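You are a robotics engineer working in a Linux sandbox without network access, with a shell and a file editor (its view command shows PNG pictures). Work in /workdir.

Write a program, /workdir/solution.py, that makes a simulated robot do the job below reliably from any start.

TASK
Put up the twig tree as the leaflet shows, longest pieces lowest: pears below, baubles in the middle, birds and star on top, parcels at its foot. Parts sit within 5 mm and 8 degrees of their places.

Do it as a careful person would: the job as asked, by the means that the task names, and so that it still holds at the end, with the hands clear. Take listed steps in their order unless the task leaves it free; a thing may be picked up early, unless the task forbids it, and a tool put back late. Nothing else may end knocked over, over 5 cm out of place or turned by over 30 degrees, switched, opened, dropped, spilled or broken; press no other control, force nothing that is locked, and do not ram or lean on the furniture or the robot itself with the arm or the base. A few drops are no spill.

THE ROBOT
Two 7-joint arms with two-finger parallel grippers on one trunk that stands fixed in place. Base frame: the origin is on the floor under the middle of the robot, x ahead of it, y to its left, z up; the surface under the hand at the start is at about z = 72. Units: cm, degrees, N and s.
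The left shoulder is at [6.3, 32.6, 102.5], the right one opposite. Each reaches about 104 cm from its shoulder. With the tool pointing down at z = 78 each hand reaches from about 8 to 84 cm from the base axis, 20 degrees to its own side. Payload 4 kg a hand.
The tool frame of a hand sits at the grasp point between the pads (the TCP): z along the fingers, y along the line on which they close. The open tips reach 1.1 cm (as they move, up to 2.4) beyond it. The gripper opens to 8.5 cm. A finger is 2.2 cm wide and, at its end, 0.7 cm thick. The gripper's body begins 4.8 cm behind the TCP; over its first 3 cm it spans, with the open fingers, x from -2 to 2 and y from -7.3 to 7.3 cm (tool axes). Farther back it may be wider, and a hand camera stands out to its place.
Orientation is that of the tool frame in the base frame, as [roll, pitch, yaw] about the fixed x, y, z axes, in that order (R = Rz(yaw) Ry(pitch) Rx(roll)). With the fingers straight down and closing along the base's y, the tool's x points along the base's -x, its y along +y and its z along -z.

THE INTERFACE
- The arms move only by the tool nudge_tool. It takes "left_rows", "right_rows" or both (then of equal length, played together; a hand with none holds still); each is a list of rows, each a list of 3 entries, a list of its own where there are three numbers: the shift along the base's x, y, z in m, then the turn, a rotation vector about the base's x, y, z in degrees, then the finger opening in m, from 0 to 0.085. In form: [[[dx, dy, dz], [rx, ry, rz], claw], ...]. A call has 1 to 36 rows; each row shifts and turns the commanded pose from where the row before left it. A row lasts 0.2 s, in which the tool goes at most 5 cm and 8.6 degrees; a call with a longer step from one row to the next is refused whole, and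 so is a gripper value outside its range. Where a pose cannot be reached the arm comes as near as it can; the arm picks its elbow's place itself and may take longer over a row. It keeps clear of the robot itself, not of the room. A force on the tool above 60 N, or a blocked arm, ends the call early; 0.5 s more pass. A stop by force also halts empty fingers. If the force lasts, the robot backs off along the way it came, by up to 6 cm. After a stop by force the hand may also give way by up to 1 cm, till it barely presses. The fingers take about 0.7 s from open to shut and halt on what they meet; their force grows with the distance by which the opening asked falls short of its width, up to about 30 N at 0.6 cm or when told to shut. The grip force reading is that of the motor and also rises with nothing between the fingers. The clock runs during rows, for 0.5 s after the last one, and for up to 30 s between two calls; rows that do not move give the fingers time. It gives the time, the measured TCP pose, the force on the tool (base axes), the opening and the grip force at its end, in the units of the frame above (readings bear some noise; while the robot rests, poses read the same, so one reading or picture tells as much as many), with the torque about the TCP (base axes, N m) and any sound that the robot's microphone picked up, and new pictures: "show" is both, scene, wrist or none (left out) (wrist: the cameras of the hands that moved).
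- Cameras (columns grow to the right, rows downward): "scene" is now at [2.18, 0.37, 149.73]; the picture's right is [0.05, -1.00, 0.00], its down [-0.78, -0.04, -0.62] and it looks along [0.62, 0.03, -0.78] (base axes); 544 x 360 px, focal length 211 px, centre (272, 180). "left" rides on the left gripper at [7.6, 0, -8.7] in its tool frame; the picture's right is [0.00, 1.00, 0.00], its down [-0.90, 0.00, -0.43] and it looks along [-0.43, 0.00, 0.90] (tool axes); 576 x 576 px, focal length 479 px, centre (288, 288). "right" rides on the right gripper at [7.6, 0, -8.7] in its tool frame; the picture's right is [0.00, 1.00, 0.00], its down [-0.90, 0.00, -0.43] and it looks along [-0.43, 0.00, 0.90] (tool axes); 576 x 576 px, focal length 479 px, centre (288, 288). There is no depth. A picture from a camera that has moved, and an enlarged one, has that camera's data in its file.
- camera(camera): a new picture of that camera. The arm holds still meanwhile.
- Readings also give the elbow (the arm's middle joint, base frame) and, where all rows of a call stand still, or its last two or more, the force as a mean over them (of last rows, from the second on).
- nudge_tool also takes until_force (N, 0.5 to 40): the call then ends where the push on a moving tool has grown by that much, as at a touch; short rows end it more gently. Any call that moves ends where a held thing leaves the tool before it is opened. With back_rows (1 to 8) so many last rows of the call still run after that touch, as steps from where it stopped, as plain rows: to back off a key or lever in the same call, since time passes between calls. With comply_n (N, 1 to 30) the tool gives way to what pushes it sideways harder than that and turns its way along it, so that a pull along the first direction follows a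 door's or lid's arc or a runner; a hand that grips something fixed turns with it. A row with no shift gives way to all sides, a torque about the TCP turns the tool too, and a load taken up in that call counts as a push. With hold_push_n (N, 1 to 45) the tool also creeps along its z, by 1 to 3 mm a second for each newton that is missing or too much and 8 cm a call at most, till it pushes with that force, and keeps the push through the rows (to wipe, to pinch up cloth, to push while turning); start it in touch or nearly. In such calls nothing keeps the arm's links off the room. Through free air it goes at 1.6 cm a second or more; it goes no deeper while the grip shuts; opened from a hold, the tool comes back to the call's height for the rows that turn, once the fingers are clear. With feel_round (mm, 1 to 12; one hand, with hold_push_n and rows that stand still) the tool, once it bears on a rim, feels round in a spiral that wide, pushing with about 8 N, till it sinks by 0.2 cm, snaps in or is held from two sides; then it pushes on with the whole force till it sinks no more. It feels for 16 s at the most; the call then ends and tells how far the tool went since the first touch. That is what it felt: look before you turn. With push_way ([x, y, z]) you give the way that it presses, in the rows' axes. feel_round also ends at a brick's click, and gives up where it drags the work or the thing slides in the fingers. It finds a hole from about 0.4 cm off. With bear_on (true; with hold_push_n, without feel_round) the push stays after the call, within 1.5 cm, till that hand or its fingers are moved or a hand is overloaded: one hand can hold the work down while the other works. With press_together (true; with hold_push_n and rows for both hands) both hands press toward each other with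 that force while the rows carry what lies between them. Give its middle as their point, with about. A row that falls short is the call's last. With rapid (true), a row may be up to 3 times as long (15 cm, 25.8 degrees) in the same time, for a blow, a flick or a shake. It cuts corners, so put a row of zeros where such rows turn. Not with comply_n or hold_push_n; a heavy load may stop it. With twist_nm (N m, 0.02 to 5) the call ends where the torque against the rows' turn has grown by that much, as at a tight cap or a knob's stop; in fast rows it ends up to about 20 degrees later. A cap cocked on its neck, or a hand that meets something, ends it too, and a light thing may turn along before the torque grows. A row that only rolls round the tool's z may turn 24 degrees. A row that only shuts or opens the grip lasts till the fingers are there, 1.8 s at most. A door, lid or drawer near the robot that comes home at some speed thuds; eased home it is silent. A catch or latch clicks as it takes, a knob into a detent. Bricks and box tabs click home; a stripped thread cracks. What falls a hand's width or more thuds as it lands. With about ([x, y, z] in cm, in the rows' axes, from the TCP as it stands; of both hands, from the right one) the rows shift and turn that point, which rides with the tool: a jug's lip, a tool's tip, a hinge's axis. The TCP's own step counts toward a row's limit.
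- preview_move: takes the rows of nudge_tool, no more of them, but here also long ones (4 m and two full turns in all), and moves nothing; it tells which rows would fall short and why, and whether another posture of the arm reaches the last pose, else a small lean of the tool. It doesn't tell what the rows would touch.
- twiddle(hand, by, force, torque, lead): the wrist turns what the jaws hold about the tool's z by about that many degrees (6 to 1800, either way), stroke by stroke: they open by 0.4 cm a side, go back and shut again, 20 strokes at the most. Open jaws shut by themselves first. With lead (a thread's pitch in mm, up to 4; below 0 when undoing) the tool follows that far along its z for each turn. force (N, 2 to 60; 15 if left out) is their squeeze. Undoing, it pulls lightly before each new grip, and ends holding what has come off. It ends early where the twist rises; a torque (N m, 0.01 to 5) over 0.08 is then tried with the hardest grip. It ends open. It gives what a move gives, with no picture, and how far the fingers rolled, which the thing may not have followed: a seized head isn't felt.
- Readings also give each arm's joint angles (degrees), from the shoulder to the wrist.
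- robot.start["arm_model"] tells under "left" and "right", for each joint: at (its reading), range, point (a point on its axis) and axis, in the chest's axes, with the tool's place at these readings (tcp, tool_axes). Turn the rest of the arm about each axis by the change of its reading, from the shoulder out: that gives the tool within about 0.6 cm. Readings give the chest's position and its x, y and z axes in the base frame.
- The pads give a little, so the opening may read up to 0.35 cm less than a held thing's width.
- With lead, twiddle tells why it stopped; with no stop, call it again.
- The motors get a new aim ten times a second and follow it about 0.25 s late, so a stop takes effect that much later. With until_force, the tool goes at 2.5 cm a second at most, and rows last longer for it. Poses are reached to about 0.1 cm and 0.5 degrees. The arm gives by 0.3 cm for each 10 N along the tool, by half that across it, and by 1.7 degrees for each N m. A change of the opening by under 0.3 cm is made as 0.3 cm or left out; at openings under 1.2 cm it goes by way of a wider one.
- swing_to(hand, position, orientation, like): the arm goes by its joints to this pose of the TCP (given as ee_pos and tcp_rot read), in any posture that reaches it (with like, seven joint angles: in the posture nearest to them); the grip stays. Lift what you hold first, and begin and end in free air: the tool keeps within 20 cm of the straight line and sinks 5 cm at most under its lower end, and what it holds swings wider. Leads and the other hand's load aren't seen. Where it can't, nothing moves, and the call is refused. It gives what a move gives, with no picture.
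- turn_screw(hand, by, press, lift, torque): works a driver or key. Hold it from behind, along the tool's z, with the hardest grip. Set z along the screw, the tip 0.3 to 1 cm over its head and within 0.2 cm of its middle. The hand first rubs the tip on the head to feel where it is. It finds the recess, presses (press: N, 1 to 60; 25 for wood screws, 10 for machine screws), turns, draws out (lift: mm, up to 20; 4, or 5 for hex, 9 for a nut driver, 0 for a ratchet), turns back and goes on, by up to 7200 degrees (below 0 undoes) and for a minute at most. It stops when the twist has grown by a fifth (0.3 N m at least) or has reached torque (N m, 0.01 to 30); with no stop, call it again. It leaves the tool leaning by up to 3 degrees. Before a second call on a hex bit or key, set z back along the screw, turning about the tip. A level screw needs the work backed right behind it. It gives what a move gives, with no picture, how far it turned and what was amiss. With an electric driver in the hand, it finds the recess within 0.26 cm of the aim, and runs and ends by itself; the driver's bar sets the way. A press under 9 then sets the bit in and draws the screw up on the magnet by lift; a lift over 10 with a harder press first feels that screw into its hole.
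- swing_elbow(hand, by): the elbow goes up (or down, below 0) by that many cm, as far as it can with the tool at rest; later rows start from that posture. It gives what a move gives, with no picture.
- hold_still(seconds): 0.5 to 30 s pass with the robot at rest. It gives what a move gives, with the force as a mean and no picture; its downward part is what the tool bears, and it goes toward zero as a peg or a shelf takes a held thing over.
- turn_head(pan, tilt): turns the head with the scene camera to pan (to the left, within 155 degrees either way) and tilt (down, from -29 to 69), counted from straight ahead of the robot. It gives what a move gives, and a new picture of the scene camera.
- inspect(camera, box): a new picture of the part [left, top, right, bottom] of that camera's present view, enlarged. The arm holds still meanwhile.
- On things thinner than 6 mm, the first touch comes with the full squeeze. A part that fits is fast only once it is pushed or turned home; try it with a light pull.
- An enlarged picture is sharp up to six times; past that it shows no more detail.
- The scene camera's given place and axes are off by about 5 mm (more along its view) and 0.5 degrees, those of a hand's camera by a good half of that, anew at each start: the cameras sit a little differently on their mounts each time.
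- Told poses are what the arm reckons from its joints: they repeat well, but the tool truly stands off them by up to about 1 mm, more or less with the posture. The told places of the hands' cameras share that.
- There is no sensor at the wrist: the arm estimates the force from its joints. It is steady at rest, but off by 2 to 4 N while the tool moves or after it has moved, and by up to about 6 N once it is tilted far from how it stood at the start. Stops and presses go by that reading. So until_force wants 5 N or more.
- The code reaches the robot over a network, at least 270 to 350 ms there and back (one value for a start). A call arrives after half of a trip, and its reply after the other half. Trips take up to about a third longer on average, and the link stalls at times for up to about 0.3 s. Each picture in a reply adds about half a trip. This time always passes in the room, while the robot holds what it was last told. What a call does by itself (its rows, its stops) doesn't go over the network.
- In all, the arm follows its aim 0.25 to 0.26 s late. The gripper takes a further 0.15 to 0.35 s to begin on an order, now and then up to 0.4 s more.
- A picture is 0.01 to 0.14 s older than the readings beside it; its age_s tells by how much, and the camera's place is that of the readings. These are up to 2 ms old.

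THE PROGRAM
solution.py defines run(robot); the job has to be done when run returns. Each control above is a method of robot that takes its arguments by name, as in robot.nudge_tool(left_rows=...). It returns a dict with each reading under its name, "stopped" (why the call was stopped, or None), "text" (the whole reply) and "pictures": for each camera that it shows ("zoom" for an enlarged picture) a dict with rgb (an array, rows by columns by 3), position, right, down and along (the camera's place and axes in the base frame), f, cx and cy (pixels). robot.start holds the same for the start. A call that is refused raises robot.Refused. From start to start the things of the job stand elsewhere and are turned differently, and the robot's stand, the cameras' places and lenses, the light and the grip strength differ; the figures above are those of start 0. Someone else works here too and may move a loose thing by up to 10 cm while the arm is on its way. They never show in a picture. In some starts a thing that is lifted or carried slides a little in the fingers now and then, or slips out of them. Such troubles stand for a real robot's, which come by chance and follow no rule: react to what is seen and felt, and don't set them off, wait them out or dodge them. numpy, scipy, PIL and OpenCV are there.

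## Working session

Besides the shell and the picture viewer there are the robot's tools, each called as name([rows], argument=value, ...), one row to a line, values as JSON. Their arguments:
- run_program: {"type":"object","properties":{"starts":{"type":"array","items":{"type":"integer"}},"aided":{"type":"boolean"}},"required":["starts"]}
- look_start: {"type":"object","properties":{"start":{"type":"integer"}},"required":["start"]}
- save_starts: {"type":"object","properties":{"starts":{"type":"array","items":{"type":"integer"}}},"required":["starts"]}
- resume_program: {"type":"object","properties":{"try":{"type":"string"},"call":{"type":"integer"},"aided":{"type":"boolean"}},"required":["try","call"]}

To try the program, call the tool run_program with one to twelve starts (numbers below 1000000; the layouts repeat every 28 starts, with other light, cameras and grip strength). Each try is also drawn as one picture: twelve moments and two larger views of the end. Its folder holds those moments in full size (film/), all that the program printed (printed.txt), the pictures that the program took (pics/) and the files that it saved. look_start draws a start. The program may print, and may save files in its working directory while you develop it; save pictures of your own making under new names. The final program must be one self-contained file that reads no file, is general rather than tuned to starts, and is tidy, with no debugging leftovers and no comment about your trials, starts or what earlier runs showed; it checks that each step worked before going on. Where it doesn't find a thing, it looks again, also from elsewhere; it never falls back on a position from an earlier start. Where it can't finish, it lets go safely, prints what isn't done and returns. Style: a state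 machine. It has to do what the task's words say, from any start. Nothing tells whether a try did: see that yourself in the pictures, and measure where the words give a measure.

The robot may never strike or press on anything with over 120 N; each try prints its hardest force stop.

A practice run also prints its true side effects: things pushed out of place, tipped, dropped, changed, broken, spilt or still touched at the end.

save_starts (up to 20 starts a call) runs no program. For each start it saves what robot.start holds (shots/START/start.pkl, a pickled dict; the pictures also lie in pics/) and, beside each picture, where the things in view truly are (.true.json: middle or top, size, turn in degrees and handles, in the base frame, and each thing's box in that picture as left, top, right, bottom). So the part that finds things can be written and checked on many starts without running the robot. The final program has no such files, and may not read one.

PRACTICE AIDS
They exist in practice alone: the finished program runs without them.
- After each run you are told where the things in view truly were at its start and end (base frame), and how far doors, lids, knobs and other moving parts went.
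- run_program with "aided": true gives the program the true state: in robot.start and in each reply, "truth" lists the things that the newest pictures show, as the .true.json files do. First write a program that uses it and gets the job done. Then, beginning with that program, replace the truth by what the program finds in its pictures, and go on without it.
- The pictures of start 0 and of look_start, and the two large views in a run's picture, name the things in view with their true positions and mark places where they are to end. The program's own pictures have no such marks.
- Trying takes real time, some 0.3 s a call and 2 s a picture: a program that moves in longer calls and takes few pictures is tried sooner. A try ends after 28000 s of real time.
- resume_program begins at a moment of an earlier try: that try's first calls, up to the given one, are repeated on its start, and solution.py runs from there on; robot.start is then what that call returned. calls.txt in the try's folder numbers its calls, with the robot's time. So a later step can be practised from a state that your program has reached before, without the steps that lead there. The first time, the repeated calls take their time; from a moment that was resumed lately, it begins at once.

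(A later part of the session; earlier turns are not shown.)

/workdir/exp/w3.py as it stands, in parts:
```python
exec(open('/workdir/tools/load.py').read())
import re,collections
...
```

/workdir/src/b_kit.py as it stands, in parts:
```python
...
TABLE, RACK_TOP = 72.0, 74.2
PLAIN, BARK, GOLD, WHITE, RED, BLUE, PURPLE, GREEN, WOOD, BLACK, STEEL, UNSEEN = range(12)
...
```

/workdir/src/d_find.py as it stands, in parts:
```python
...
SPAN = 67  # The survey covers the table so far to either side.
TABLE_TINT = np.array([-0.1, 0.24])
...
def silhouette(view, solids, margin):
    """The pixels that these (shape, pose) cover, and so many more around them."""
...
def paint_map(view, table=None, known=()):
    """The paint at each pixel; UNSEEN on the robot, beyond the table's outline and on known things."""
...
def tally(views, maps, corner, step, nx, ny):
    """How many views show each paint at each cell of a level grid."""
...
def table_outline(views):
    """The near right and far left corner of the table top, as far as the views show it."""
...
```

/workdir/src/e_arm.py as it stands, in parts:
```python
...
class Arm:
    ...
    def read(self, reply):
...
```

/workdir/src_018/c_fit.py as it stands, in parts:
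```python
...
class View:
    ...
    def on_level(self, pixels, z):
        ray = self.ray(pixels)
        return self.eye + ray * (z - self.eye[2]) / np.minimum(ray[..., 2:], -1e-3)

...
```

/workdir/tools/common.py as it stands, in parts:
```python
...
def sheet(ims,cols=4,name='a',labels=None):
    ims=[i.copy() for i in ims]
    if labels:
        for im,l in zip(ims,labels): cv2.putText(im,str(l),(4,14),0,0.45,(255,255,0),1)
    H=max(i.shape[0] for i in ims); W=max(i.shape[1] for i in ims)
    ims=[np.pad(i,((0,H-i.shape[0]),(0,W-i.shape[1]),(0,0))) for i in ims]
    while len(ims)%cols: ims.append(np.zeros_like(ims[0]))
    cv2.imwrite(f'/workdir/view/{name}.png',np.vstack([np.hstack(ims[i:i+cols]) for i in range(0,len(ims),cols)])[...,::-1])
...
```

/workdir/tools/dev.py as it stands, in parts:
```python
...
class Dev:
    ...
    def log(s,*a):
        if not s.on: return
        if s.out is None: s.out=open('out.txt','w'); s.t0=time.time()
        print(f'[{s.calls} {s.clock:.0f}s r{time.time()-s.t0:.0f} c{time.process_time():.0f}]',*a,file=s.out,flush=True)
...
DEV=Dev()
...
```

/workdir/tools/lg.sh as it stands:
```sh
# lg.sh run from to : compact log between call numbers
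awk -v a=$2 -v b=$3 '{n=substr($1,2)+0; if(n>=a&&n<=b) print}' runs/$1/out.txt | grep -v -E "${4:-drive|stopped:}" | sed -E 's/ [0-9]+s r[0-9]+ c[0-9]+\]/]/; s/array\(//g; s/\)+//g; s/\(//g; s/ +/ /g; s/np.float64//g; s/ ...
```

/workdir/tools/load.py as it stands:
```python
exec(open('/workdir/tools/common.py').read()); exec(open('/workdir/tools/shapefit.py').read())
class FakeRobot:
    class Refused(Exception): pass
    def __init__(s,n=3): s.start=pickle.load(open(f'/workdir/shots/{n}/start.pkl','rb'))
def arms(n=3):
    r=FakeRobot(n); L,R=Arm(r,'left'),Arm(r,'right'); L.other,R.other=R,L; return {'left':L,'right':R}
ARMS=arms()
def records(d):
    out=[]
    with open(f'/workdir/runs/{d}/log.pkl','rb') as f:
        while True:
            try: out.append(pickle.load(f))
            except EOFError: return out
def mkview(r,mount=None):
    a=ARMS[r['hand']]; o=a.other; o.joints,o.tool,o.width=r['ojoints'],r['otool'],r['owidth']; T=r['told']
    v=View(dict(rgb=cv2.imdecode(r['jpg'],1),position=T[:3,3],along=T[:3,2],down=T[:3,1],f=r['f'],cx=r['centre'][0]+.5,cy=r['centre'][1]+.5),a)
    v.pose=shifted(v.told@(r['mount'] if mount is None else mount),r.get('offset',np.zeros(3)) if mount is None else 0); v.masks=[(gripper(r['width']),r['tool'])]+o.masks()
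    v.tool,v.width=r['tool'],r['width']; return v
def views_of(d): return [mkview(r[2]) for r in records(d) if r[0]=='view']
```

run_program(starts=[64,65,69,71,72,73,74,75,77,80,90,98])

```text
start 64: the program ran to its end; ended at 1252 s after 561 calls; force stops 0; side effects: none; picture: runs/023_start64/film.png
truly, at the start (base frame, cm): tree base middle [60.6, -0.6, 74.6], turned -80.0 degrees; tiny parcel middle [43.4, -36.1, 73.2], turned -49.0 degrees; tiny parcel middle [38.5, -42.9, 73.2], turned -140.0 degrees; tiny parcel middle [49.9, -29.8, 73.2], turned 68.0 degrees; long trunk piece middle [66.0, -18.0, 76.6], turned -89.0 degrees; long branch middle [36.3, -1.0, 73.1], turned 90.0 degrees; tree pear middle [63.0, -27.2, 73.9], turned -8.0 degrees; long branch middle [32.6, 13.9, 73.1], turned 152.0 degrees; tree pear middle [65.2, -40.1, 73.9], turned 173.0 degrees; medium trunk piece middle [43.8, -17.3, 75.3], turned 56.0 degrees; medium branch middle [55.2, 25.7, 74.7], turned -29.0 degrees; tree bauble middle [73.4, -29.2, 73.2], turned -94.0 degrees; medium branch middle [73.1, 9.2, 72.9], turned 80.0 degrees; tree bauble middle [67.8, -29.8, 73.2], turned -77.0 degrees; short trunk piece middle [58.6, -18.1, 75.2], turned -89.0 degrees; short branch middle [47.2, -7.0, 73.1], turned -13.0 degrees
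truly, at the end (base frame, cm): tree base middle [60.6, -0.6, 74.6], turned -80.0 degrees; tiny parcel middle [56.8, 3.6, 74.6], turned -81.0 degrees; tiny parcel middle [55.1, -1.6, 74.6], turned 100.0 degrees; tiny parcel middle [58.5, -5.9, 74.6], turned 10.0 degrees; long trunk piece middle [60.6, -0.6, 79.6], turned 100.0 degrees; long branch middle [59.6, 5.4, 84.8], turned 100.0 degrees; tree pear middle [58.9, 9.3, 88.6], turned -163.0 degrees; long branch middle [61.6, -6.7, 84.8], turned -80.0 degrees; tree pear middle [62.3, -10.6, 88.6], turned 6.0 degrees; medium trunk piece middle [60.6, -0.7, 85.3], turned -170.0 degrees; medium branch middle [55.5, -1.5, 89.9], turned -170.0 degrees; tree bauble middle [68.7, 0.8, 92.9], turned 30.0 degrees; medium branch middle [65.7, 0.2, 89.9], turned 10.0 degrees; tree bauble middle [52.6, -2.1, 92.9], turned 43.0 degrees; short trunk piece middle [60.6, -0.7, 89.6], turned -80.0 degrees; short branch middle [61.3, -4.8, 93.5], turned -80.0 degrees
The tree is up.

start 65: the program ran to its end; ended at 1300 s after 597 calls; force stops 0; side effects: none; picture: runs/023_start65/film.png
truly, at the start (base frame, cm): tree base middle [60.4, 1.9, 74.6], turned -98.0 degrees; tiny parcel middle [41.0, -17.7, 73.2], turned -60.0 degrees; tiny parcel middle [42.5, -31.9, 73.2], turned -57.0 degrees; tiny parcel middle [42.1, -22.6, 73.2], turned 90.0 degrees; long trunk piece middle [67.3, -13.4, 76.6], turned -89.0 degrees; long branch middle [53.6, 16.3, 73.1], turned 6.0 degrees; tree pear middle [53.3, -28.5, 73.9], turned -149.0 degrees; long branch middle [42.9, 7.6, 73.1], turned -162.0 degrees; tree pear middle [65.2, -30.2, 73.9], turned -45.0 degrees; medium trunk piece middle [40.8,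 -2.2, 75.3], turned -88.0 degrees; medium branch middle [37.1, 16.1, 72.9], turned -134.0 degrees; tree bauble middle [73.5, -23.2, 73.2], turned -67.0 degrees; medium branch middle [68.2, 26.4, 75.0], turned -79.0 degrees; tree bauble middle [84.7, -33.6, 73.2], turned 139.0 degrees; short trunk piece middle [59.9, -13.5, 75.2], turned -89.0 degrees; short branch middle [75.7, 0.3, 73.1], turned -19.0 degrees
truly, at the end (base frame, cm): tree base middle [60.4, 1.9, 74.6], turned -98.0 degrees; tiny parcel middle [58.1, 7.0, 74.6], turned -8.0 degrees; tiny parcel middle [54.8, 2.6, 74.6], turned 83.0 degrees; tiny parcel middle [56.9, -2.6, 74.6], turned 83.0 degrees; long trunk piece middle [60.4, 1.9, 79.6], turned -98.0 degrees; long branch middle [61.3, 7.9, 84.8], turned 82.0 degrees; tree pear middle [59.1, -8.2, 88.6], turned 87.0 degrees; long branch middle [59.6, -4.2, 84.8], turned -98.0 degrees; tree pear middle [61.9, 11.8, 88.6], turned -38.0 degrees; medium trunk piece middle [60.4, 1.9, 85.3], turned 172.0 degrees; medium branch middle [65.5, 1.2, 89.9], turned -8.0 degrees; tree bauble middle [68.7, 0.7, 92.9], turned -73.0 degrees; medium branch middle [55.3, 2.6, 89.9], turned 172.0 degrees; tree bauble middle [52.4, 3.0, 92.9], turned -142.0 degrees; short trunk piece middle [60.5, 1.9, 89.6], turned -98.0 degrees; short branch middle [59.9, -2.3, 93.5], turned -98.0 degrees
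The tree is up.

start 69: the program ran to its end; ended at 1279 s after 581 calls; force stops 0; side effects: none; picture: runs/023_start69/film.png
truly, at the start (base frame, cm): tree base middle [58.1, -6.1, 74.6], turned -6.0 degrees; tiny parcel middle [46.4, -38.8, 73.2], turned 122.0 degrees; tiny parcel middle [31.9, -33.9, 73.2], turned -155.0 degrees; tiny parcel middle [46.9, -28.0, 73.2], turned -32.0 degrees; long trunk piece middle [66.5, -20.1, 76.6], turned -90.0 degrees; long branch middle [38.3, 13.1, 73.1], turned -124.0 degrees; tree pear middle [64.8, -26.7, 73.9], turned 163.0 degrees; long branch middle [68.8, 13.8, 72.9], turned 16.0 degrees; tree pear middle [48.6, -45.1, 73.9], turned 94.0 degrees; medium trunk piece middle [47.1, -18.9, 75.3], turned 166.0 degrees; medium branch middle [38.3, -1.4, 72.9], turned -157.0 degrees; tree bauble middle [68.8, -33.1, 73.2], turned -98.0 degrees; medium branch middle [83.5, 34.5, 73.2], turned 19.0 degrees; tree bauble middle [77.6, -36.6, 73.2], turned -115.0 degrees; short trunk piece middle [59.1, -20.1, 75.2], turned -90.0 degrees; short branch middle [46.1, 10.4, 73.1], turned -179.0 degrees
truly, at the end (base frame, cm): tree base middle [54.3, -4.4, 74.6], turned -7.0 degrees; tiny parcel middle [49.3, -6.8, 74.6], turned -97.0 degrees; tiny parcel middle [53.7, -9.9, 74.6], turned 83.0 degrees; tiny parcel middle [58.7, -7.9, 74.6], turned -7.0 degrees; long trunk piece middle [54.3, -4.4, 79.6], turned 173.0 degrees; long branch middle [60.4, -5.1, 84.8], turned -7.0 degrees; tree pear middle [44.3, -3.2, 88.6], turned -118.0 degrees; long branch middle [48.3, -3.7, 84.8], turned 173.0 degrees; tree pear middle [64.4, -5.6, 88.6], turned 94.0 degrees; medium trunk piece middle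 [54.3, -4.4, 85.3], turned -97.0 degrees; medium branch middle [55.0, 0.7, 89.9], turned 83.0 degrees; tree bauble middle [53.4, -12.5, 92.9], turned -20.0 degrees; medium branch middle [53.7, -9.5, 89.9], turned -97.0 degrees; tree bauble middle [55.4, 3.7, 92.9], turned -75.0 degrees; short trunk piece middle [54.3, -4.4, 89.6], turned 173.0 degrees; short branch middle [58.5, -4.9, 93.5], turned -7.0 degrees
The tree is up.

start 71: the program ran to its end; ended at 1650 s after 756 calls; force stops 0; side effects: none; picture: runs/023_start71/film.png
truly, at the start (base frame, cm): tree base middle [60.9, 8.5, 74.6], turned 68.0 degrees; tiny parcel middle [45.7, -17.4, 73.2], turned -43.0 degrees; tiny parcel middle [37.6, -28.5, 73.2], turned 39.0 degrees; tiny parcel middle [42.3, -6.0, 73.2], turned -69.0 degrees; long trunk piece middle [68.6, -15.0, 76.0], turned 174.0 degrees; long branch middle [58.3, 43.7, 73.1], turned 146.0 degrees; tree pear middle [66.2, -24.1, 73.9], turned 129.0 degrees; long branch middle [44.9, 16.3, 73.1], turned 83.0 degrees; tree pear middle [71.8, -32.5, 73.9], turned 19.0 degrees; medium trunk piece middle [36.2, -8.0, 75.3], turned -133.0 degrees; medium branch middle [71.4, 37.5, 73.3], turned 170.0 degrees; tree bauble middle [75.4, -20.3, 73.2], turned -96.0 degrees; medium branch middle [56.0, 28.4, 75.0], turned -8.0 degrees; tree bauble middle [75.4, -26.7, 73.2], turned -100.0 degrees; short trunk piece middle [58.3, -10.2, 75.2], turned -89.0 degrees; short branch middle [74.6, -2.5, 73.1], turned -59.0 degrees
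truly, at the end (base frame, cm): tree base middle [55.5, 3.4, 74.6], turned 73.0 degrees; tiny parcel middle [45.7, -17.4, 73.2], turned -43.0 degrees; tiny parcel middle [37.6, -28.5, 73.2], turned 39.0 degrees; tiny parcel middle [42.3, -6.0, 73.2], turned -69.0 degrees; long trunk piece middle [67.7, -21.5, 73.0], turned 148.0 degrees; long branch middle [58.3, 43.7, 73.1], turned 146.0 degrees; tree pear middle [63.3, -42.4, 73.0], turned -157.0 degrees; long branch middle [44.9, 16.3, 73.1], turned 83.0 degrees; tree pear middle [71.8, -32.5, 73.9], turned 19.0 degrees; medium trunk piece middle [36.2, -8.0, 75.3], turned -133.0 degrees; medium branch middle [71.4, 37.5, 73.3], turned 170.0 degrees; medium branch middle [56.0, 28.4, 75.0], turned -8.0 degrees; tree bauble middle [75.4, -26.7, 73.2], turned -100.0 degrees; short trunk piece middle [58.2, -13.5, 75.2], turned -97.0 degrees; short branch middle [74.6, -2.5, 73.1], turned -59.0 degrees; tree bird middle [58.0, -22.7, 73.4], turned -162.0 degrees
Not in place: red parcel, white parcel, purple parcel, long trunk piece, long branch, long branch, medium trunk piece, medium branch, medium branch, short trunk piece, short branch, short branch, star, pear, pear, bauble, bauble, bird, bird.

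start 72: the program ran to its end; ended at 1534 s after 675 calls; force stops 0; side effects: none; picture: runs/023_start72/film.png
truly, at the start (base frame, cm): tree base middle [74.5, 10.1, 74.6], turned 90.0 degrees; tiny parcel middle [55.3, -26.0, 73.2], turned 102.0 degrees; tiny parcel middle [44.4, -24.3, 73.2], turned -23.0 degrees; tiny parcel middle [47.7, -5.6, 73.2], turned -127.0 degrees; long trunk piece middle [71.9, -5.5, 76.6], turned -90.0 degrees; long branch middle [56.2, 9.4, 73.1], turned 64.0 degrees; tree pear middle [73.2, -14.8, 73.9], turned -96.0 degrees; long branch middle [62.3, 31.8, 74.5], turned 45.0 degrees; tree pear middle [65.0, -23.1, 73.9], turned -91.0 degrees; medium trunk piece middle [44.4, 5.4, 75.3], turned 138.0 degrees; medium branch middle [71.4, 24.8, 72.9], turned 102.0 degrees; tree bauble middle [81.7, -15.3, 73.2], turned -100.0 degrees; medium branch middle [51.3, 20.4, 72.9], turned -174.0 degrees; tree bauble middle [90.7, -19.9, 73.2], turned -115.0 degrees; short trunk piece middle [64.5, -5.5, 75.2], turned -90.0 degrees; short branch middle [46.1, 15.2, 73.1], turned 125.0 degrees
truly, at the end (base frame, cm): tree base middle [51.3, 8.8, 74.6], turned 93.0 degrees; tiny parcel middle [54.5, 4.1, 74.6], turned -177.0 degrees; tiny parcel middle [56.9, 9.0, 74.6], turned -87.0 degrees; tiny parcel middle [54.1, 13.7, 74.6], turned 3.0 degrees; long trunk piece middle [51.4, 8.8, 79.6], turned -87.0 degrees; long branch middle [51.1, 14.9, 84.8], turned 93.0 degrees; tree pear middle [50.9, 18.8, 88.6], turned 174.0 degrees; long branch middle [51.7, 2.7, 84.8], turned -87.0 degrees; tree pear middle [51.9, -1.3, 88.6], turned -136.0 degrees; medium trunk piece middle [51.4, 8.8, 85.3], turned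 -177.0 degrees; medium branch middle [56.5, 9.0, 89.9], turned 3.0 degrees; tree bauble middle [59.5, 9.2, 92.9], turned -25.0 degrees; medium branch middle [46.2, 8.5, 89.9], turned -177.0 degrees; tree bauble middle [43.2, 8.4, 92.9], turned -22.0 degrees; short trunk piece middle [51.4, 8.8, 89.6], turned -87.0 degrees; short branch middle [51.6, 4.6, 93.5], turned -87.0 degrees
The tree is up.

start 73: the program ran to its end; ended at 1228 s after 559 calls; force stops 0; side effects: none; picture: runs/023_start73/film.png
truly, at the start (base frame, cm): tree base middle [56.7, 7.5, 74.6], turned 62.0 degrees; tiny parcel middle [38.8, -18.5, 73.2], turned 166.0 degrees; tiny parcel middle [50.6, -28.4, 73.2], turned 73.0 degrees; tiny parcel middle [33.1, -6.3, 73.2], turned -85.0 degrees; long trunk piece middle [66.9, -10.5, 76.6], turned -90.0 degrees; long branch middle [40.5, 34.3, 73.1], turned -134.0 degrees; tree pear middle [68.4, -17.6, 73.9], turned 39.0 degrees; long branch middle [58.1, 26.5, 75.0], turned 87.0 degrees; tree pear middle [80.8, -24.0, 73.9], turned 68.0 degrees; medium trunk piece middle [52.2, -10.5, 75.9], turned -90.0 degrees; medium branch middle [77.4, 33.3, 73.3], turned 136.0 degrees; tree bauble middle [66.3, -23.6, 73.2], turned -87.0 degrees; medium branch middle [70.7, 44.1, 72.9], turned 29.0 degrees; tree bauble middle [74.2, -22.9, 73.2], turned -125.0 degrees; short trunk piece middle [59.5, -10.5, 75.2], turned -90.0 degrees; short branch middle [53.2, 24.8, 75.7], turned -90.0 degrees
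truly, at the end (base frame, cm): tree base middle [53.1, 6.0, 74.6], turned 64.0 degrees; tiny parcel middle [53.7, 0.4, 74.6], turned -117.0 degrees; tiny parcel middle [58.1, 3.5, 74.6], turned 63.0 degrees; tiny parcel middle [57.9, 9.0, 74.6], turned -116.0 degrees; long trunk piece middle [53.1, 6.0, 79.6], turned -116.0 degrees; long branch middle [55.8, 11.5, 84.8], turned 64.0 degrees; tree pear middle [48.6, -3.0, 88.6], turned -48.0 degrees; long branch middle [50.4, 0.5, 84.8], turned -116.0 degrees; tree pear middle [57.6, 15.1, 88.6], turned 43.0 degrees; medium trunk piece middle [53.1, 6.0, 85.3], turned 155.0 degrees; medium branch middle [48.4, 8.2, 89.9], turned 155.0 degrees; tree bauble middle [45.7, 9.5, 92.9], turned 46.0 degrees; medium branch middle [57.7, 3.8, 89.9], turned -25.0 degrees; tree bauble middle [60.5, 2.5, 92.9], turned -9.0 degrees; short trunk piece middle [53.1, 6.0, 89.6], turned -115.0 degrees; short branch middle [54.9, 9.8, 93.5], turned 65.0 degrees
The tree is up.

start 74: the program ran to its end; ended at 1164 s after 540 calls; force stops 0; side effects: none; picture: runs/023_start74/film.png
truly, at the start (base frame, cm): tree base middle [72.9, -8.6, 74.6], turned -180.0 degrees; tiny parcel middle [43.2, -29.6, 73.2], turned 162.0 degrees; tiny parcel middle [45.3, -50.2, 73.2], turned 129.0 degrees; tiny parcel middle [46.7, -23.0, 73.2], turned 121.0 degrees; long trunk piece middle [71.2, -22.7, 76.6], turned -84.0 degrees; long branch middle [72.8, 5.7, 73.1], turned 179.0 degrees; tree pear middle [73.5, -37.8, 73.9], turned -89.0 degrees; long branch middle [63.8, 28.0, 73.1], turned 20.0 degrees; tree pear middle [70.4, -52.2, 73.9], turned 26.0 degrees; medium trunk piece middle [56.6, -24.1,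 75.9], turned -84.0 degrees; medium branch middle [87.1, 19.2, 73.3], turned -27.0 degrees; tree bauble middle [79.6, -31.0, 73.2], turned 119.0 degrees; medium branch middle [52.8, 0.5, 72.9], turned -21.0 degrees; tree bauble middle [68.5, -30.8, 73.2], turned -104.0 degrees; short trunk piece middle [63.9, -23.4, 75.2], turned -84.0 degrees; short branch middle [55.2, -15.4, 73.1], turned -116.0 degrees
truly, at the end (base frame, cm): tree base middle [53.7, -1.1, 74.6], turned 177.0 degrees; tiny parcel middle [58.7, 1.7, 74.6], turned -3.0 degrees; tiny parcel middle [54.0, 4.4, 74.6], turned -93.0 degrees; tiny parcel middle [49.0, 2.2, 74.6], turned 87.0 degrees; long trunk piece middle [53.7, -1.1, 79.6], turned -3.0 degrees; long branch middle [47.6, -0.8, 84.8], turned 177.0 degrees; tree pear middle [43.6, -0.6, 88.6], turned 21.0 degrees; long branch middle [59.8, -1.5, 84.8], turned -3.0 degrees; tree pear middle [63.8, -1.7, 88.6], turned 79.0 degrees; medium trunk piece middle [53.7, -1.1, 85.3], turned 87.0 degrees; medium branch middle [54.0, 4.0, 89.9], turned 87.0 degrees; tree bauble middle [54.2, 7.1, 92.9], turned -138.0 degrees; medium branch middle [53.4, -6.3, 89.9], turned -93.0 degrees; tree bauble middle [53.2, -9.3, 92.9], turned 156.0 degrees; short trunk piece middle [53.7, -1.1, 89.6], turned 177.0 degrees; short branch middle [57.9, -1.4, 93.5], turned -3.0 degrees
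The tree is up.

start 75: the program ran to its end; ended at 2007 s after 985 calls; force stops 0; side effects: tw bird on the floor; picture: runs/023_start75/film.png
truly, at the start (base frame, cm): tree base middle [71.3, 2.9, 74.6], turned -93.0 degrees; tiny parcel middle [45.9, -24.8, 73.2], turned -53.0 degrees; tiny parcel middle [38.3, -35.3, 73.2], turned 126.0 degrees; tiny parcel middle [62.9, -27.3, 73.2], turned 96.0 degrees; long trunk piece middle [71.9, -15.5, 76.6], turned -90.0 degrees; long branch middle [67.2, 17.9, 75.7], turned -90.0 degrees; tree pear middle [69.3, -26.0, 73.9], turned -75.0 degrees; long branch middle [71.5, 37.4, 73.1], turned 84.0 degrees; tree pear middle [72.7, -30.8, 73.9], turned -82.0 degrees; medium trunk piece middle [43.5, -5.5, 75.3], turned 73.0 degrees; medium branch middle [77.3, 29.0, 73.1], turned -169.0 degrees; tree bauble middle [82.3, -28.0, 73.2], turned -63.0 degrees; medium branch middle [55.2, 9.8, 72.9], turned -98.0 degrees; tree bauble middle [66.6, -39.1, 73.2], turned 167.0 degrees; short trunk piece middle [62.6, -11.0, 74.6], turned -48.0 degrees; short branch middle [46.4, 20.7, 73.1], turned 144.0 degrees
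truly, at the end (base frame, cm): tree base middle [56.1, 2.9, 74.6], turned -90.0 degrees; tiny parcel middle [53.2, 7.7, 74.6], turned 89.0 degrees; tiny parcel middle [50.5, 2.9, 74.6], turned -90.0 degrees; tiny parcel middle [53.1, -1.9, 74.6], turned -90.0 degrees; long trunk piece middle [56.2, 2.9, 79.6], turned 90.0 degrees; long branch middle [56.2, 9.0, 84.8], turned 90.0 degrees; tree pear middle [56.3, 13.0, 88.6], turned -67.0 degrees; long branch middle [56.1, -3.2, 84.8], turned -90.0 degrees; tree pear middle [56.1, -7.2, 88.6], turned 42.0 degrees; tree bauble middle [48.0, 3.1, 92.9], turned 18.0 degrees; tree bauble middle [64.3, 2.8, 92.9], turned -7.0 degrees; short trunk piece middle [56.1, 2.9, 89.6], turned -91.0 degrees; short branch middle [56.2, 7.1, 93.5], turned 89.0 degrees; tree bird middle [56.0, -3.2, 96.8], turned -92.0 degrees; short branch middle [56.1, -1.3, 93.5], turned -91.0 degrees; tree bird middle [49.3, -25.6, 0.9], turned -45.0 degrees
Not in place: bird.

start 77: the program ran to its end; ended at 1374 s after 621 calls; force stops 0; side effects: none; picture: runs/023_start77/film.png
truly, at the start (base frame, cm): tree base middle [60.1, -7.1, 74.6], turned -90.0 degrees; tiny parcel middle [38.6, -25.0, 73.2], turned -104.0 degrees; tiny parcel middle [46.2, -40.5, 73.2], turned -79.0 degrees; tiny parcel middle [53.9, -28.8, 73.2], turned 36.0 degrees; long trunk piece middle [64.4, -21.9, 76.6], turned -89.0 degrees; long branch middle [56.9, 7.5, 73.1], turned 5.0 degrees; tree pear middle [68.1, -29.5, 73.9], turned 148.0 degrees; long branch middle [41.9, 19.7, 73.1], turned 105.0 degrees; tree pear middle [62.1, -42.9, 73.9], turned -71.0 degrees; medium trunk piece middle [49.7, -22.1, 75.9], turned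 -89.0 degrees; medium branch middle [71.2, 3.1, 73.3], turned -162.0 degrees; tree bauble middle [74.4, -28.7, 73.2], turned -73.0 degrees; medium branch middle [55.4, 33.0, 72.9], turned 125.0 degrees; tree bauble middle [76.8, -35.6, 73.2], turned -103.0 degrees; short trunk piece middle [57.0, -22.0, 75.2], turned -89.0 degrees; short branch middle [48.2, -0.5, 73.1], turned -12.0 degrees
truly, at the end (base frame, cm): tree base middle [56.6, -3.7, 74.6], turned -89.0 degrees; tiny parcel middle [53.5, 1.0, 74.6], turned -90.0 degrees; tiny parcel middle [51.0, -3.8, 74.6], turned 91.0 degrees; tiny parcel middle [53.7, -8.6, 74.6], turned 1.0 degrees; long trunk piece middle [56.6, -3.7, 79.6], turned -90.0 degrees; long branch middle [56.7, -9.8, 84.8], turned -90.0 degrees; tree pear middle [56.7, -13.8, 88.6], turned -150.0 degrees; long branch middle [56.5, 2.4, 84.8], turned 90.0 degrees; tree pear middle [56.5, 6.5, 88.6], turned 129.0 degrees; medium trunk piece middle [56.6, -3.7, 85.3], turned -180.0 degrees; medium branch middle [51.4, -3.7, 89.9], turned -180.0 degrees; tree bauble middle [64.7, -3.7, 92.9], turned -51.0 degrees; medium branch middle [61.7, -3.7, 89.9], turned 0.0 degrees; tree bauble middle [48.4, -3.8, 92.9], turned -58.0 degrees; short trunk piece middle [56.6, -3.7, 89.6], turned -90.0 degrees; short branch middle [56.6, 0.5, 93.5], turned 90.0 degrees
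The tree is up.

start 80: the program ran to its end; ended at 1230 s after 571 calls; force stops 0; side effects: none; picture: runs/023_start80/film.png
truly, at the start (base frame, cm): tree base middle [51.8, -0.2, 74.6], turned 175.0 degrees; tiny parcel middle [48.4, -38.2, 73.2], turned 38.0 degrees; tiny parcel middle [37.5, -29.0, 73.2], turned -115.0 degrees; tiny parcel middle [43.3, -24.4, 73.2], turned 118.0 degrees; long trunk piece middle [66.9, -15.5, 76.6], turned -90.0 degrees; long branch middle [67.9, 1.3, 73.1], turned 153.0 degrees; tree pear middle [67.3, -22.9, 73.9], turned -47.0 degrees; long branch middle [33.5, 11.8, 73.1], turned -25.0 degrees; tree pear middle [65.0, -42.5, 73.9], turned 83.0 degrees; medium trunk piece middle [52.2, -15.5, 75.9], turned -90.0 degrees; medium branch middle [44.4, 23.3, 73.3], turned 40.0 degrees; tree bauble middle [63.3, -30.3, 73.2], turned -72.0 degrees; medium branch middle [76.5, 30.6, 72.9], turned 129.0 degrees; tree bauble middle [75.2, -39.2, 73.2], turned 23.0 degrees; short trunk piece middle [72.9, -7.7, 74.6], turned 143.0 degrees; short branch middle [53.2, 34.5, 73.1], turned -103.0 degrees
truly, at the end (base frame, cm): tree base middle [51.8, -0.2, 74.6], turned 175.0 degrees; tiny parcel middle [56.8, 2.4, 74.6], turned 85.0 degrees; tiny parcel middle [52.3, 5.4, 74.6], turned -95.0 degrees; tiny parcel middle [47.3, 3.3, 74.6], turned -95.0 degrees; long trunk piece middle [51.8, -0.2, 79.6], turned -5.0 degrees; long branch middle [57.8, -0.8, 84.8], turned -5.0 degrees; tree pear middle [61.8, -1.1, 88.6], turned -115.0 degrees; long branch middle [45.7, 0.4, 84.8], turned 175.0 degrees; tree pear middle [41.7, 0.7, 88.6], turned -12.0 degrees; medium trunk piece middle [51.8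, -0.2, 85.3], turned -95.0 degrees; medium branch middle [51.3, -5.3, 89.9], turned -96.0 degrees; tree bauble middle [51.0, -8.3, 92.9], turned -31.0 degrees; medium branch middle [52.2, 4.9, 89.9], turned 85.0 degrees; tree bauble middle [52.6, 8.0, 92.9], turned 167.0 degrees; short trunk piece middle [51.8, -0.2, 89.6], turned 174.0 degrees; short branch middle [47.6, 0.2, 93.5], turned 174.0 degrees
The tree is up.

start 90: the program ran to its end; ended at 1450 s after 624 calls; force stops 0; side effects: none; picture: runs/023_start90/film.png
truly, at the start (base frame, cm): tree base middle [64.6, 3.4, 74.6], turned 114.0 degrees; tiny parcel middle [48.4, -31.3, 73.2], turned -121.0 degrees; tiny parcel middle [41.6, -33.8, 73.2], turned -24.0 degrees; tiny parcel middle [42.1, -14.5, 73.2], turned -57.0 degrees; long trunk piece middle [68.3, -15.3, 76.6], turned -98.0 degrees; long branch middle [45.2, -6.0, 73.1], turned -77.0 degrees; tree pear middle [62.1, -26.6, 73.9], turned -77.0 degrees; long branch middle [83.8, 36.4, 73.1], turned 11.0 degrees; tree pear middle [65.6, -33.2, 73.9], turned -92.0 degrees; medium trunk piece middle [53.8, -13.4, 75.9], turned -98.0 degrees; medium branch middle [70.6, 34.8, 73.3], turned -171.0 degrees; tree bauble middle [73.7, -25.0, 73.2], turned -117.0 degrees; medium branch middle [59.9, 18.4, 72.9], turned -19.0 degrees; tree bauble middle [85.6, -33.7, 73.2], turned -105.0 degrees; short trunk piece middle [61.0, -14.3, 75.2], turned -98.0 degrees; short branch middle [82.3, 24.2, 73.1], turned -25.0 degrees
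truly, at the end (base frame, cm): tree base middle [54.3, 5.9, 74.6], turned 117.0 degrees; tiny parcel middle [59.1, 3.1, 74.6], turned 27.0 degrees; tiny parcel middle [59.2, 8.5, 74.6], turned 117.0 degrees; tiny parcel middle [54.8, 11.6, 74.6], turned -63.0 degrees; long trunk piece middle [54.3, 5.9, 79.6], turned -63.0 degrees; long branch middle [51.5, 11.4, 84.8], turned 117.0 degrees; tree pear middle [58.9, -3.0, 88.6], turned -129.0 degrees; long branch middle [57.0, 0.5, 84.8], turned -63.0 degrees; tree pear middle [49.7, 15.0, 88.6], turned -15.0 degrees; medium trunk piece middle [54.2, 5.9, 85.3], turned -153.0 degrees; medium branch middle [49.7, 3.6, 89.9], turned -153.0 degrees; tree bauble middle [47.0, 2.2, 92.9], turned 13.0 degrees; medium branch middle [58.8, 8.3, 89.9], turned 27.0 degrees; tree bauble middle [61.5, 9.7, 92.9], turned -32.0 degrees; short trunk piece middle [54.2, 6.0, 89.6], turned -63.0 degrees; short branch middle [56.1, 2.2, 93.5], turned -63.0 degrees
The tree is up.

start 98: the program ran to its end; ended at 1271 s after 581 calls; force stops 0; side effects: none; picture: runs/023_start98/film.png
truly, at the start (base frame, cm): tree base middle [72.3, 6.1, 74.6], turned -6.0 degrees; tiny parcel middle [59.2, -34.2, 73.2], turned 101.0 degrees; tiny parcel middle [45.1, -19.8, 73.2], turned 48.0 degrees; tiny parcel middle [64.3, -25.4, 73.2], turned -99.0 degrees; long trunk piece middle [71.6, -10.8, 76.6], turned -92.0 degrees; long branch middle [46.9, 21.9, 73.1], turned -18.0 degrees; tree pear middle [83.1, -20.0, 73.9], turned -61.0 degrees; long branch middle [57.4, 21.3, 73.1], turned 106.0 degrees; tree pear middle [71.6, -33.5, 73.9], turned 86.0 degrees; medium trunk piece middle [45.3, -10.4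, 75.3], turned 180.0 degrees; medium branch middle [88.8, 41.5, 73.3], turned -10.0 degrees; tree bauble middle [72.8, -25.4, 73.2], turned -72.0 degrees; medium branch middle [75.8, 26.7, 74.7], turned 92.0 degrees; tree bauble middle [86.9, -31.9, 73.2], turned 133.0 degrees; short trunk piece middle [64.2, -10.6, 75.2], turned -92.0 degrees; short branch middle [64.2, 46.0, 73.1], turned 124.0 degrees
truly, at the end (base frame, cm): tree base middle [54.5, 4.3, 74.6], turned -3.0 degrees; tiny parcel middle [49.5, 1.6, 74.6], turned -93.0 degrees; tiny parcel middle [54.2, -1.3, 74.6], turned 177.0 degrees; tiny parcel middle [59.2, 1.0, 74.6], turned -93.0 degrees; long trunk piece middle [54.5, 4.3, 79.6], turned 177.0 degrees; long branch middle [48.4, 4.6, 84.8], turned 177.0 degrees; tree pear middle [64.6, 3.7, 88.6], turned -23.0 degrees; long branch middle [60.6, 3.9, 84.8], turned -3.0 degrees; tree pear middle [44.5, 4.9, 88.6], turned 124.0 degrees; medium trunk piece middle [54.5, 4.3, 85.3], turned 86.0 degrees; medium branch middle [54.1, -0.9, 89.9], turned -94.0 degrees; tree bauble middle [53.9, -3.9, 92.9], turned -68.0 degrees; medium branch middle [54.9, 9.4, 89.9], turned 86.0 degrees; tree bauble middle [55.1, 12.4, 92.9], turned 152.0 degrees; short trunk piece middle [54.5, 4.3, 89.6], turned -4.0 degrees; short branch middle [58.7, 4.0, 93.5], turned -4.0 degrees
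The tree is up.
```

```bash
cd /workdir; for s in 64 65 69 72 73 74 75 77 80 90 98; do echo "== $s"; grep TROUBLE runs/023_start$s/out.txt | cut -c1-130; done; bash tools/lg.sh 023_start71 88 260 "drive|loc|== CHOOSE|== RECOVER" | cut -c1-200 | head -90
```

```text
== 64
[269 593s r898 c79] !! TROUBLE the medium branch is not where it was 
[500 1092s r1444 c121] !! TROUBLE the right elbow has swung the wrong way 
== 65
[98 225s r422 c54] !! TROUBLE the fingers missed the white parcel 
[101 234s r435 c55] !! TROUBLE the white parcel is not where it was 
[364 780s r1143 c115] !! TROUBLE the short branch is not where it was 
== 69
[280 589s r928 c93] !! TROUBLE the medium branch is not where it was 
== 72
[120 281s r509 c60] !! TROUBLE the short branch is not where it was 
[166 424s r703 c99] !! TROUBLE the medium branch is not where it was 
[290 686s r961 c120] !! TROUBLE the long branch has moved too close to the fingers that hold it 
[540 1245s r1722 c198] !! TROUBLE the pear is not where it was 
== 73
[215 472s r719 c69] !! TROUBLE the long branch is not where it was 
== 74
[276 603s r951 c95] !! TROUBLE the medium branch has moved too close to the fingers that hold it 
== 75
[172 400s r714 c74] !! TROUBLE a move was stopped: stopped in row 7 (right hand): the held thing left the tool; the commanded pose
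[381 855s r1289 c140] !! TROUBLE the fingers missed the short branch 
[548 1201s r1788 c164] !! TROUBLE a move was stopped: stopped in row 14 (right hand): the held thing left the tool; the commanded 
== 77
[247 561s r986 c147] !! TROUBLE the long branch cannot be lined up 
[522 1166s r1710 c197] !! TROUBLE the fingers missed the bauble 
[525 1172s r1733 c197] !! TROUBLE the bauble is not where it was 
== 80
[422 933s r1357 c152] !! TROUBLE the pear does not go in 
== 90
[96 244s r416 c49] !! TROUBLE the fingers missed the base 
[99 253s r429 c50] !! TROUBLE the base is not where it was 
[301 717s r1027 c94] !! TROUBLE the fingers missed the medium branch 
[406 976s r1351 c133] !! TROUBLE the short branch is not where it was 
== 98
[231 536s r955 c144] !! TROUBLE a move was stopped: stopped in row 4 (left hand): the held thing left the tool; the commanded pose
[368 846s r1310 c172] !! TROUBLE the short branch has moved too close to the fingers that hold it 
[94] sight right [0.81 0.94 0.79 0.85 0.96] [0.09 -0.02 -0.04 -0.21 -0.03 -0.08] [60.76 8.53 71.98] 0.9390560984611511
[94] offsets [[-0.09, -0.03, 0.03], [0.09, 0.03, 0.02]] [68.17968312242716, 68.40433818613049]
[94] found ['branch rack', 0.91, [65.74, 29.49, 72.17]] of 2
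[94] found [] of 1
[94] found ['medium branch', 0.7, [52.79, 28.33, 74.01], 'medium branch', 0.63, [74.55, 38.2, 72.78], 'long branch', 0.62, [44.33, 12.2, 73.67], 'long branch', 0.39, [61.68, 41.26, 73.51], 'white parc
[94] == LOOK_AGAIN 
[102] found [] of 1
[102] found [] of 1
[102] found [] of 15
[102] == LOOK_AGAIN 
[111] found [] of 1
[111] found [] of 1
[111] found [] of 15
[111] == LOOK_AGAIN 
[121] found [] of 1
[121] found [] of 1
[121] found [] of 15
[121] == SURVEY 
[176] found [] of 1
[176] found [] of 1
[176] found ['bauble', 0.23, [64.73, 11.33, 74.19]] of 15
[176] == LOOK_AGAIN 
[185] found [] of 1
[185] found [] of 1
[185] found ['white parcel', 0.33, [79.99, 13.28, 75.01]] of 15
[185] == LOOK_AGAIN 
[193] found [] of 1
[193] found [] of 1
[193] found [] of 15
[193] == MAKE_ROOM 
[193] site [54.85 2.57 72. ] [60.85 8.57 72. ]
[193] == MOVE_BASE 
[193] haul 0.3963414899790203 left
[197] grip left base 5.2 5.21 [1.8 -1.7 -1.7]
[201] == MAKE_ROOM 
[201] site [55.5 3.37 72. ] [55.5 3.37 72. ]
[201] == SURVEY 
```

```bash
cd /workdir && cat > exp/t1.py <<'E'
exec(open('/workdir/tools/load.py').read())
DEV.on=False
d=sys.argv[1]
COL=np.array([(128,110,90),(90,50,30),(255,200,0),(255,255,255),(255,0,0),(0,0,255),(160,0,200),(0,160,0),(230,170,110),(0,0,0),(150,150,150),(0,255,255)],np.uint8)
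R=[r for r in records(d) if r[0]=='view']
vs=[mkview(r[2]) for r in R[2:26]]
print(table_outline(vs))
corner=np.array([0,-SPAN,TABLE]); maps=[paint_map(v) for v in vs]
counts=tally(vs,maps,corner,0.5,260,4*SPAN)
top=COL[counts.argmax(0)]; top[counts.sum(0)==0]=(0,255,255)
pl=(255*(counts[PLAIN]>0.5*counts.sum(0))).astype(np.uint8)[...,None].repeat(3,2)
ims=[cv2.resize(np.ascontiguousarray(x.transpose(1,0,2)[::-1,::-1]),(384,384),interpolation=cv2.INTER_NEAREST) for x in (top,pl)]
for k in (9,13,16): ims+=[cv2.resize(vs[k].rgb,(384,384)),cv2.resize(COL[maps[k]],(384,384))]
sheet(ims,4)
E
python3 exp/t1.py 023_start71
```

```text
[[ 25.   10. ]
 [100.   66.5]]
```

View /workdir/view/a.png

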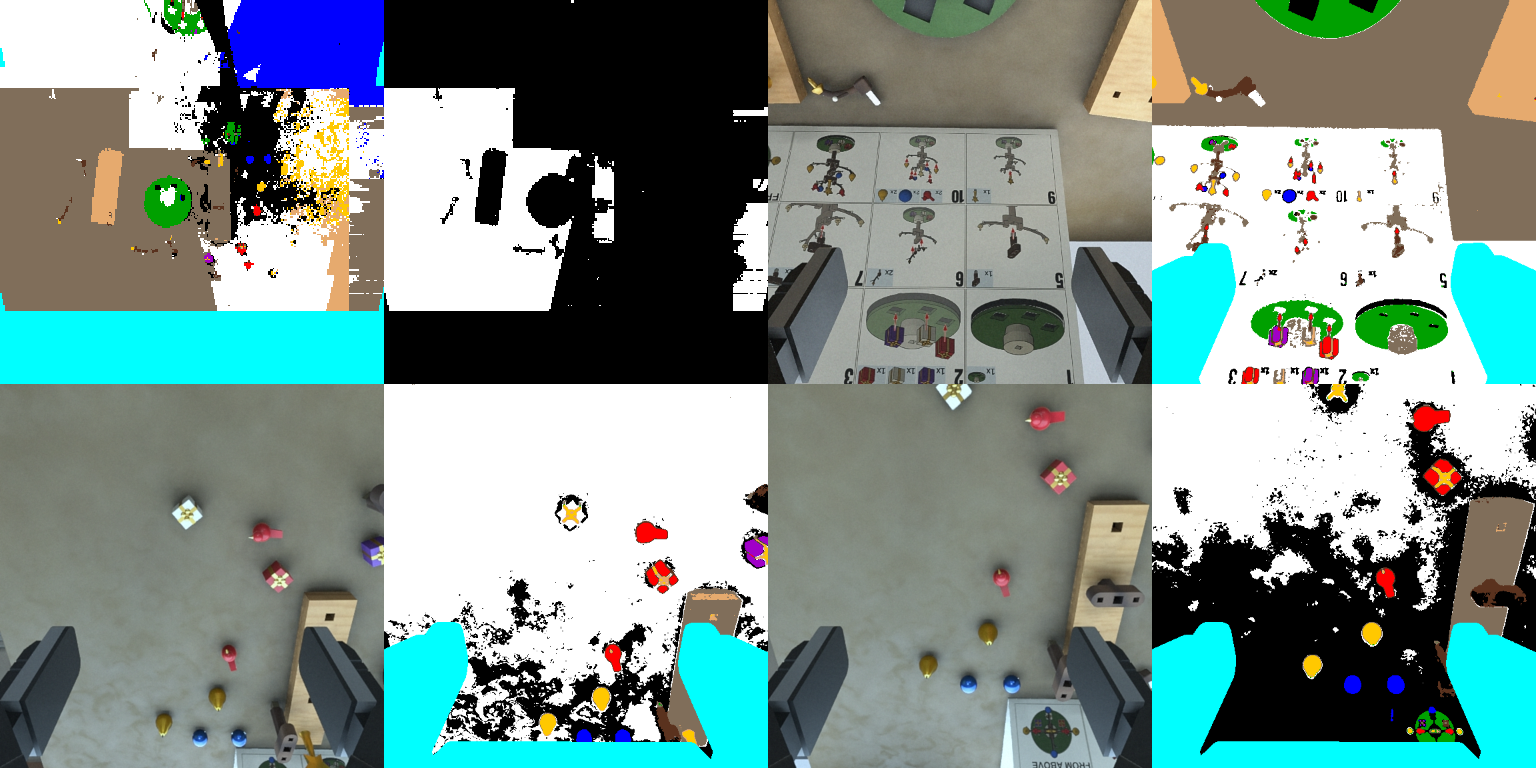

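```bash
cd /workdir && cat > exp/t2.py <<'E'
exec(open('/workdir/tools/load.py').read())
DEV.on=False
M=np.array([[1, -2, 1], [1, 0, -1], [1 / 3, 1 / 3, 1 / 3]], np.float32)
def raw(v): return cv2.transform(np.log(cv2.GaussianBlur(v.rgb.astype(np.float32),(0,0),.8)+4),M)
out=[]
for d in sys.argv[1:]:
    R=[r for r in records(d) if r[0]=='view']
    for k,h in enumerate(('left','right')):
        v=mkview(R[k][2]); first=np.median(raw(v)[:300].reshape(-1,3),axis=0)
        T=[]
        for r in R[2:26]:
            if r[2]['hand']==h:
                v=mkview(r[2]); g=np.stack(np.meshgrid(np.arange(0,576,6),np.arange(0,576,6)),-1); p=v.on_level(g,TABLE)
                ok=(p[...,0]>30)&(p[...,0]<78)&(abs(p[...,1])<50)&~silhouette(v,v.masks,4)[::6,::6]
                T.append(np.median(raw(v)[::6,::6][ok],axis=0))
        T=np.array(T); m=np.median(T,0)
        out.append((d[-7:],h,m,first-m,np.percentile(T-m,[10,90],axis=0).T.ravel()))
out.sort(key=lambda o:-np.abs((o[2][:2]-TABLE_TINT)/[.14,.15]).max())
for o in out[:12]: print(*o)
A=np.array([o[2] for o in out]); print('mean',A.mean(0),'sd',A.std(0)); B=np.array([o[3] for o in out]); print('first-survey',B.mean(0),B.std(0),abs(B).max(0))
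E
timeout 570 python3 exp/t2.py $(cd runs; ls -d 02[123]_*)
```

```text
start71 right [-0.13   0.027  4.897] [-0.001  0.029 -0.103] [-0.004  0.004 -0.011  0.012 -0.066  0.062]
start74 left [-0.126  0.107  4.684] [-0.002  0.013 -0.009] [-0.004  0.004 -0.009  0.013 -0.058  0.037]
start67 left [-0.114  0.365  4.726] [0.001 0.012 0.053] [-0.008  0.006 -0.017  0.01  -0.077  0.071]
start66 right [-0.056  0.132  4.997] [ 0.     0.032 -0.078] [-0.001  0.004 -0.014  0.009 -0.091  0.083]
start90 right [-0.106  0.336  4.56 ] [-0.005  0.022 -0.064] [-0.003  0.002 -0.018  0.011 -0.07   0.075]
start70 left [-0.073  0.149  4.933] [-0.004  0.015 -0.041] [-0.003  0.005 -0.013  0.009 -0.065  0.042]
start66 left [-0.083  0.15   4.858] [-0.002  0.018  0.005] [-0.002  0.005 -0.005  0.017 -0.069  0.031]
start59 left [-0.072  0.33   4.872] [-0.004  0.025 -0.013] [-0.003  0.004 -0.013  0.012 -0.049  0.103]
start69 left [-0.126  0.323  4.845] [-0.002  0.017 -0.172] [-0.003  0.005 -0.013  0.007 -0.048  0.072]
start74 right [-0.102  0.164  4.656] [-0.004  0.015 -0.038] [-0.004  0.004 -0.021  0.006 -0.138  0.045]
start48 left [-0.063  0.164  4.67 ] [-0.002  0.016 -0.005] [-0.005  0.005 -0.013  0.013 -0.064  0.095]
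start50 left [-0.055  0.171  4.559] [0.002 0.01  0.074] [-0.001  0.005 -0.004  0.01  -0.017  0.073]
mean [-0.089  0.228  4.807] sd [0.024 0.058 0.129]
first-survey [-0.002  0.019 -0.021] [0.004 0.007 0.055] [0.011 0.037 0.172]
```

```bash
cd /workdir && bash tools/lg.sh 023_start75 535 562 "loc" | cut -c1-220; sed -n '/^\[54[0-9] /,$p' runs/023_start75/out.txt | grep "== SURVEY" | wc -l; sed -n 541,552p runs/023_start75/calls.txt | cut -c1-200
```

```text
[535] push None [-0.04 0. -0.03 -0.03 0.29 0.04] [-0.3 -1. 4.1]
[541] == VERIFY bird
[541] SITS bird [-0.06 -0.02 0.02 0.23 1.16 -0.11]
[541] == CHOOSE bird
[541] options [0.2]
[541] == PICK_UP bird
[541] pick bird [61.49 -32.87 72. ] 0.2 right 2.1 3.5 [-0.02 -0.26 -0.97]
[542] drive right 9 0.07003526884977203, 0.08926650078026577 [-7. 54.5 -34.4 76.4 45.6 68.4 -132.2] 29
[545] grip right bird 2.1 2.08 [-1.8 -0.1 2.2]
[546] == CARRY bird
[546] == SEAT bird
[547] drive left 13 0.07419673602754343, 0.30011623204867144 [-90.2 27.2 -80.4 97.2 26.3 71.3 -84.1] 35
[548] stopped: right stopped in row 14 right hand: the held thing left the tool; the commanded pose is now the measured one [-1.3 -1. 0.1]
[548] !! TROUBLE a move was stopped: stopped in row 14 right hand: the held thing left the tool; the commanded pose is now the measured one 
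[548] == RECOVER bird
[550] == LOOK_AGAIN bird
[551] drive right 13 0.1583480129224991, 0.39335521445552 [-9. 38.1 -55.3 115.4 78.9 56.7 -57.7] 33
[553] drive right 4 0.09364820287472882, 0.2794590317673232 [-10.4 54.2 -64. 78.8 59.7 82.8 -8.4] 50
[555] drive right 6 0.11557213542250652, 0.20199076886762068 [-33.4 67.1 -73. 61.1 40.1 84.5 4.2] 66
[558] drive right 8 0.024758986641893375, 0.2536990916358758 [-62.9 78.1 -84.8 89.8 42.1 59.3 59.1] 79
[559] found [] of 1
[559] == CHOOSE bird
[559] == SURVEY bird
[560] drive right 21 0.13743062152908742, 0.412056208117859 [-75.7 13.9 -50. 97.7 7.7 66. -65.6] 14
[562] drive left 17 0.10507885193968598, 0.29936418932032066 [-74.8 52.6 -106.3 103.9 52.1 91. 9.3] 73
8
541 1182.5 s inspect
542 1185.5 s nudge_tool
543 1185.8 s inspect
544 1189.6 s nudge_tool
545 1191.0 s nudge_tool
546 1193.4 s nudge_tool
547 1197.6 s nudge_tool
548 1201.2 s nudge_tool
549 1202.2 s nudge_tool
550 1204.8 s nudge_tool
551 1208.4 s nudge_tool
552 1208.8 s camera
```

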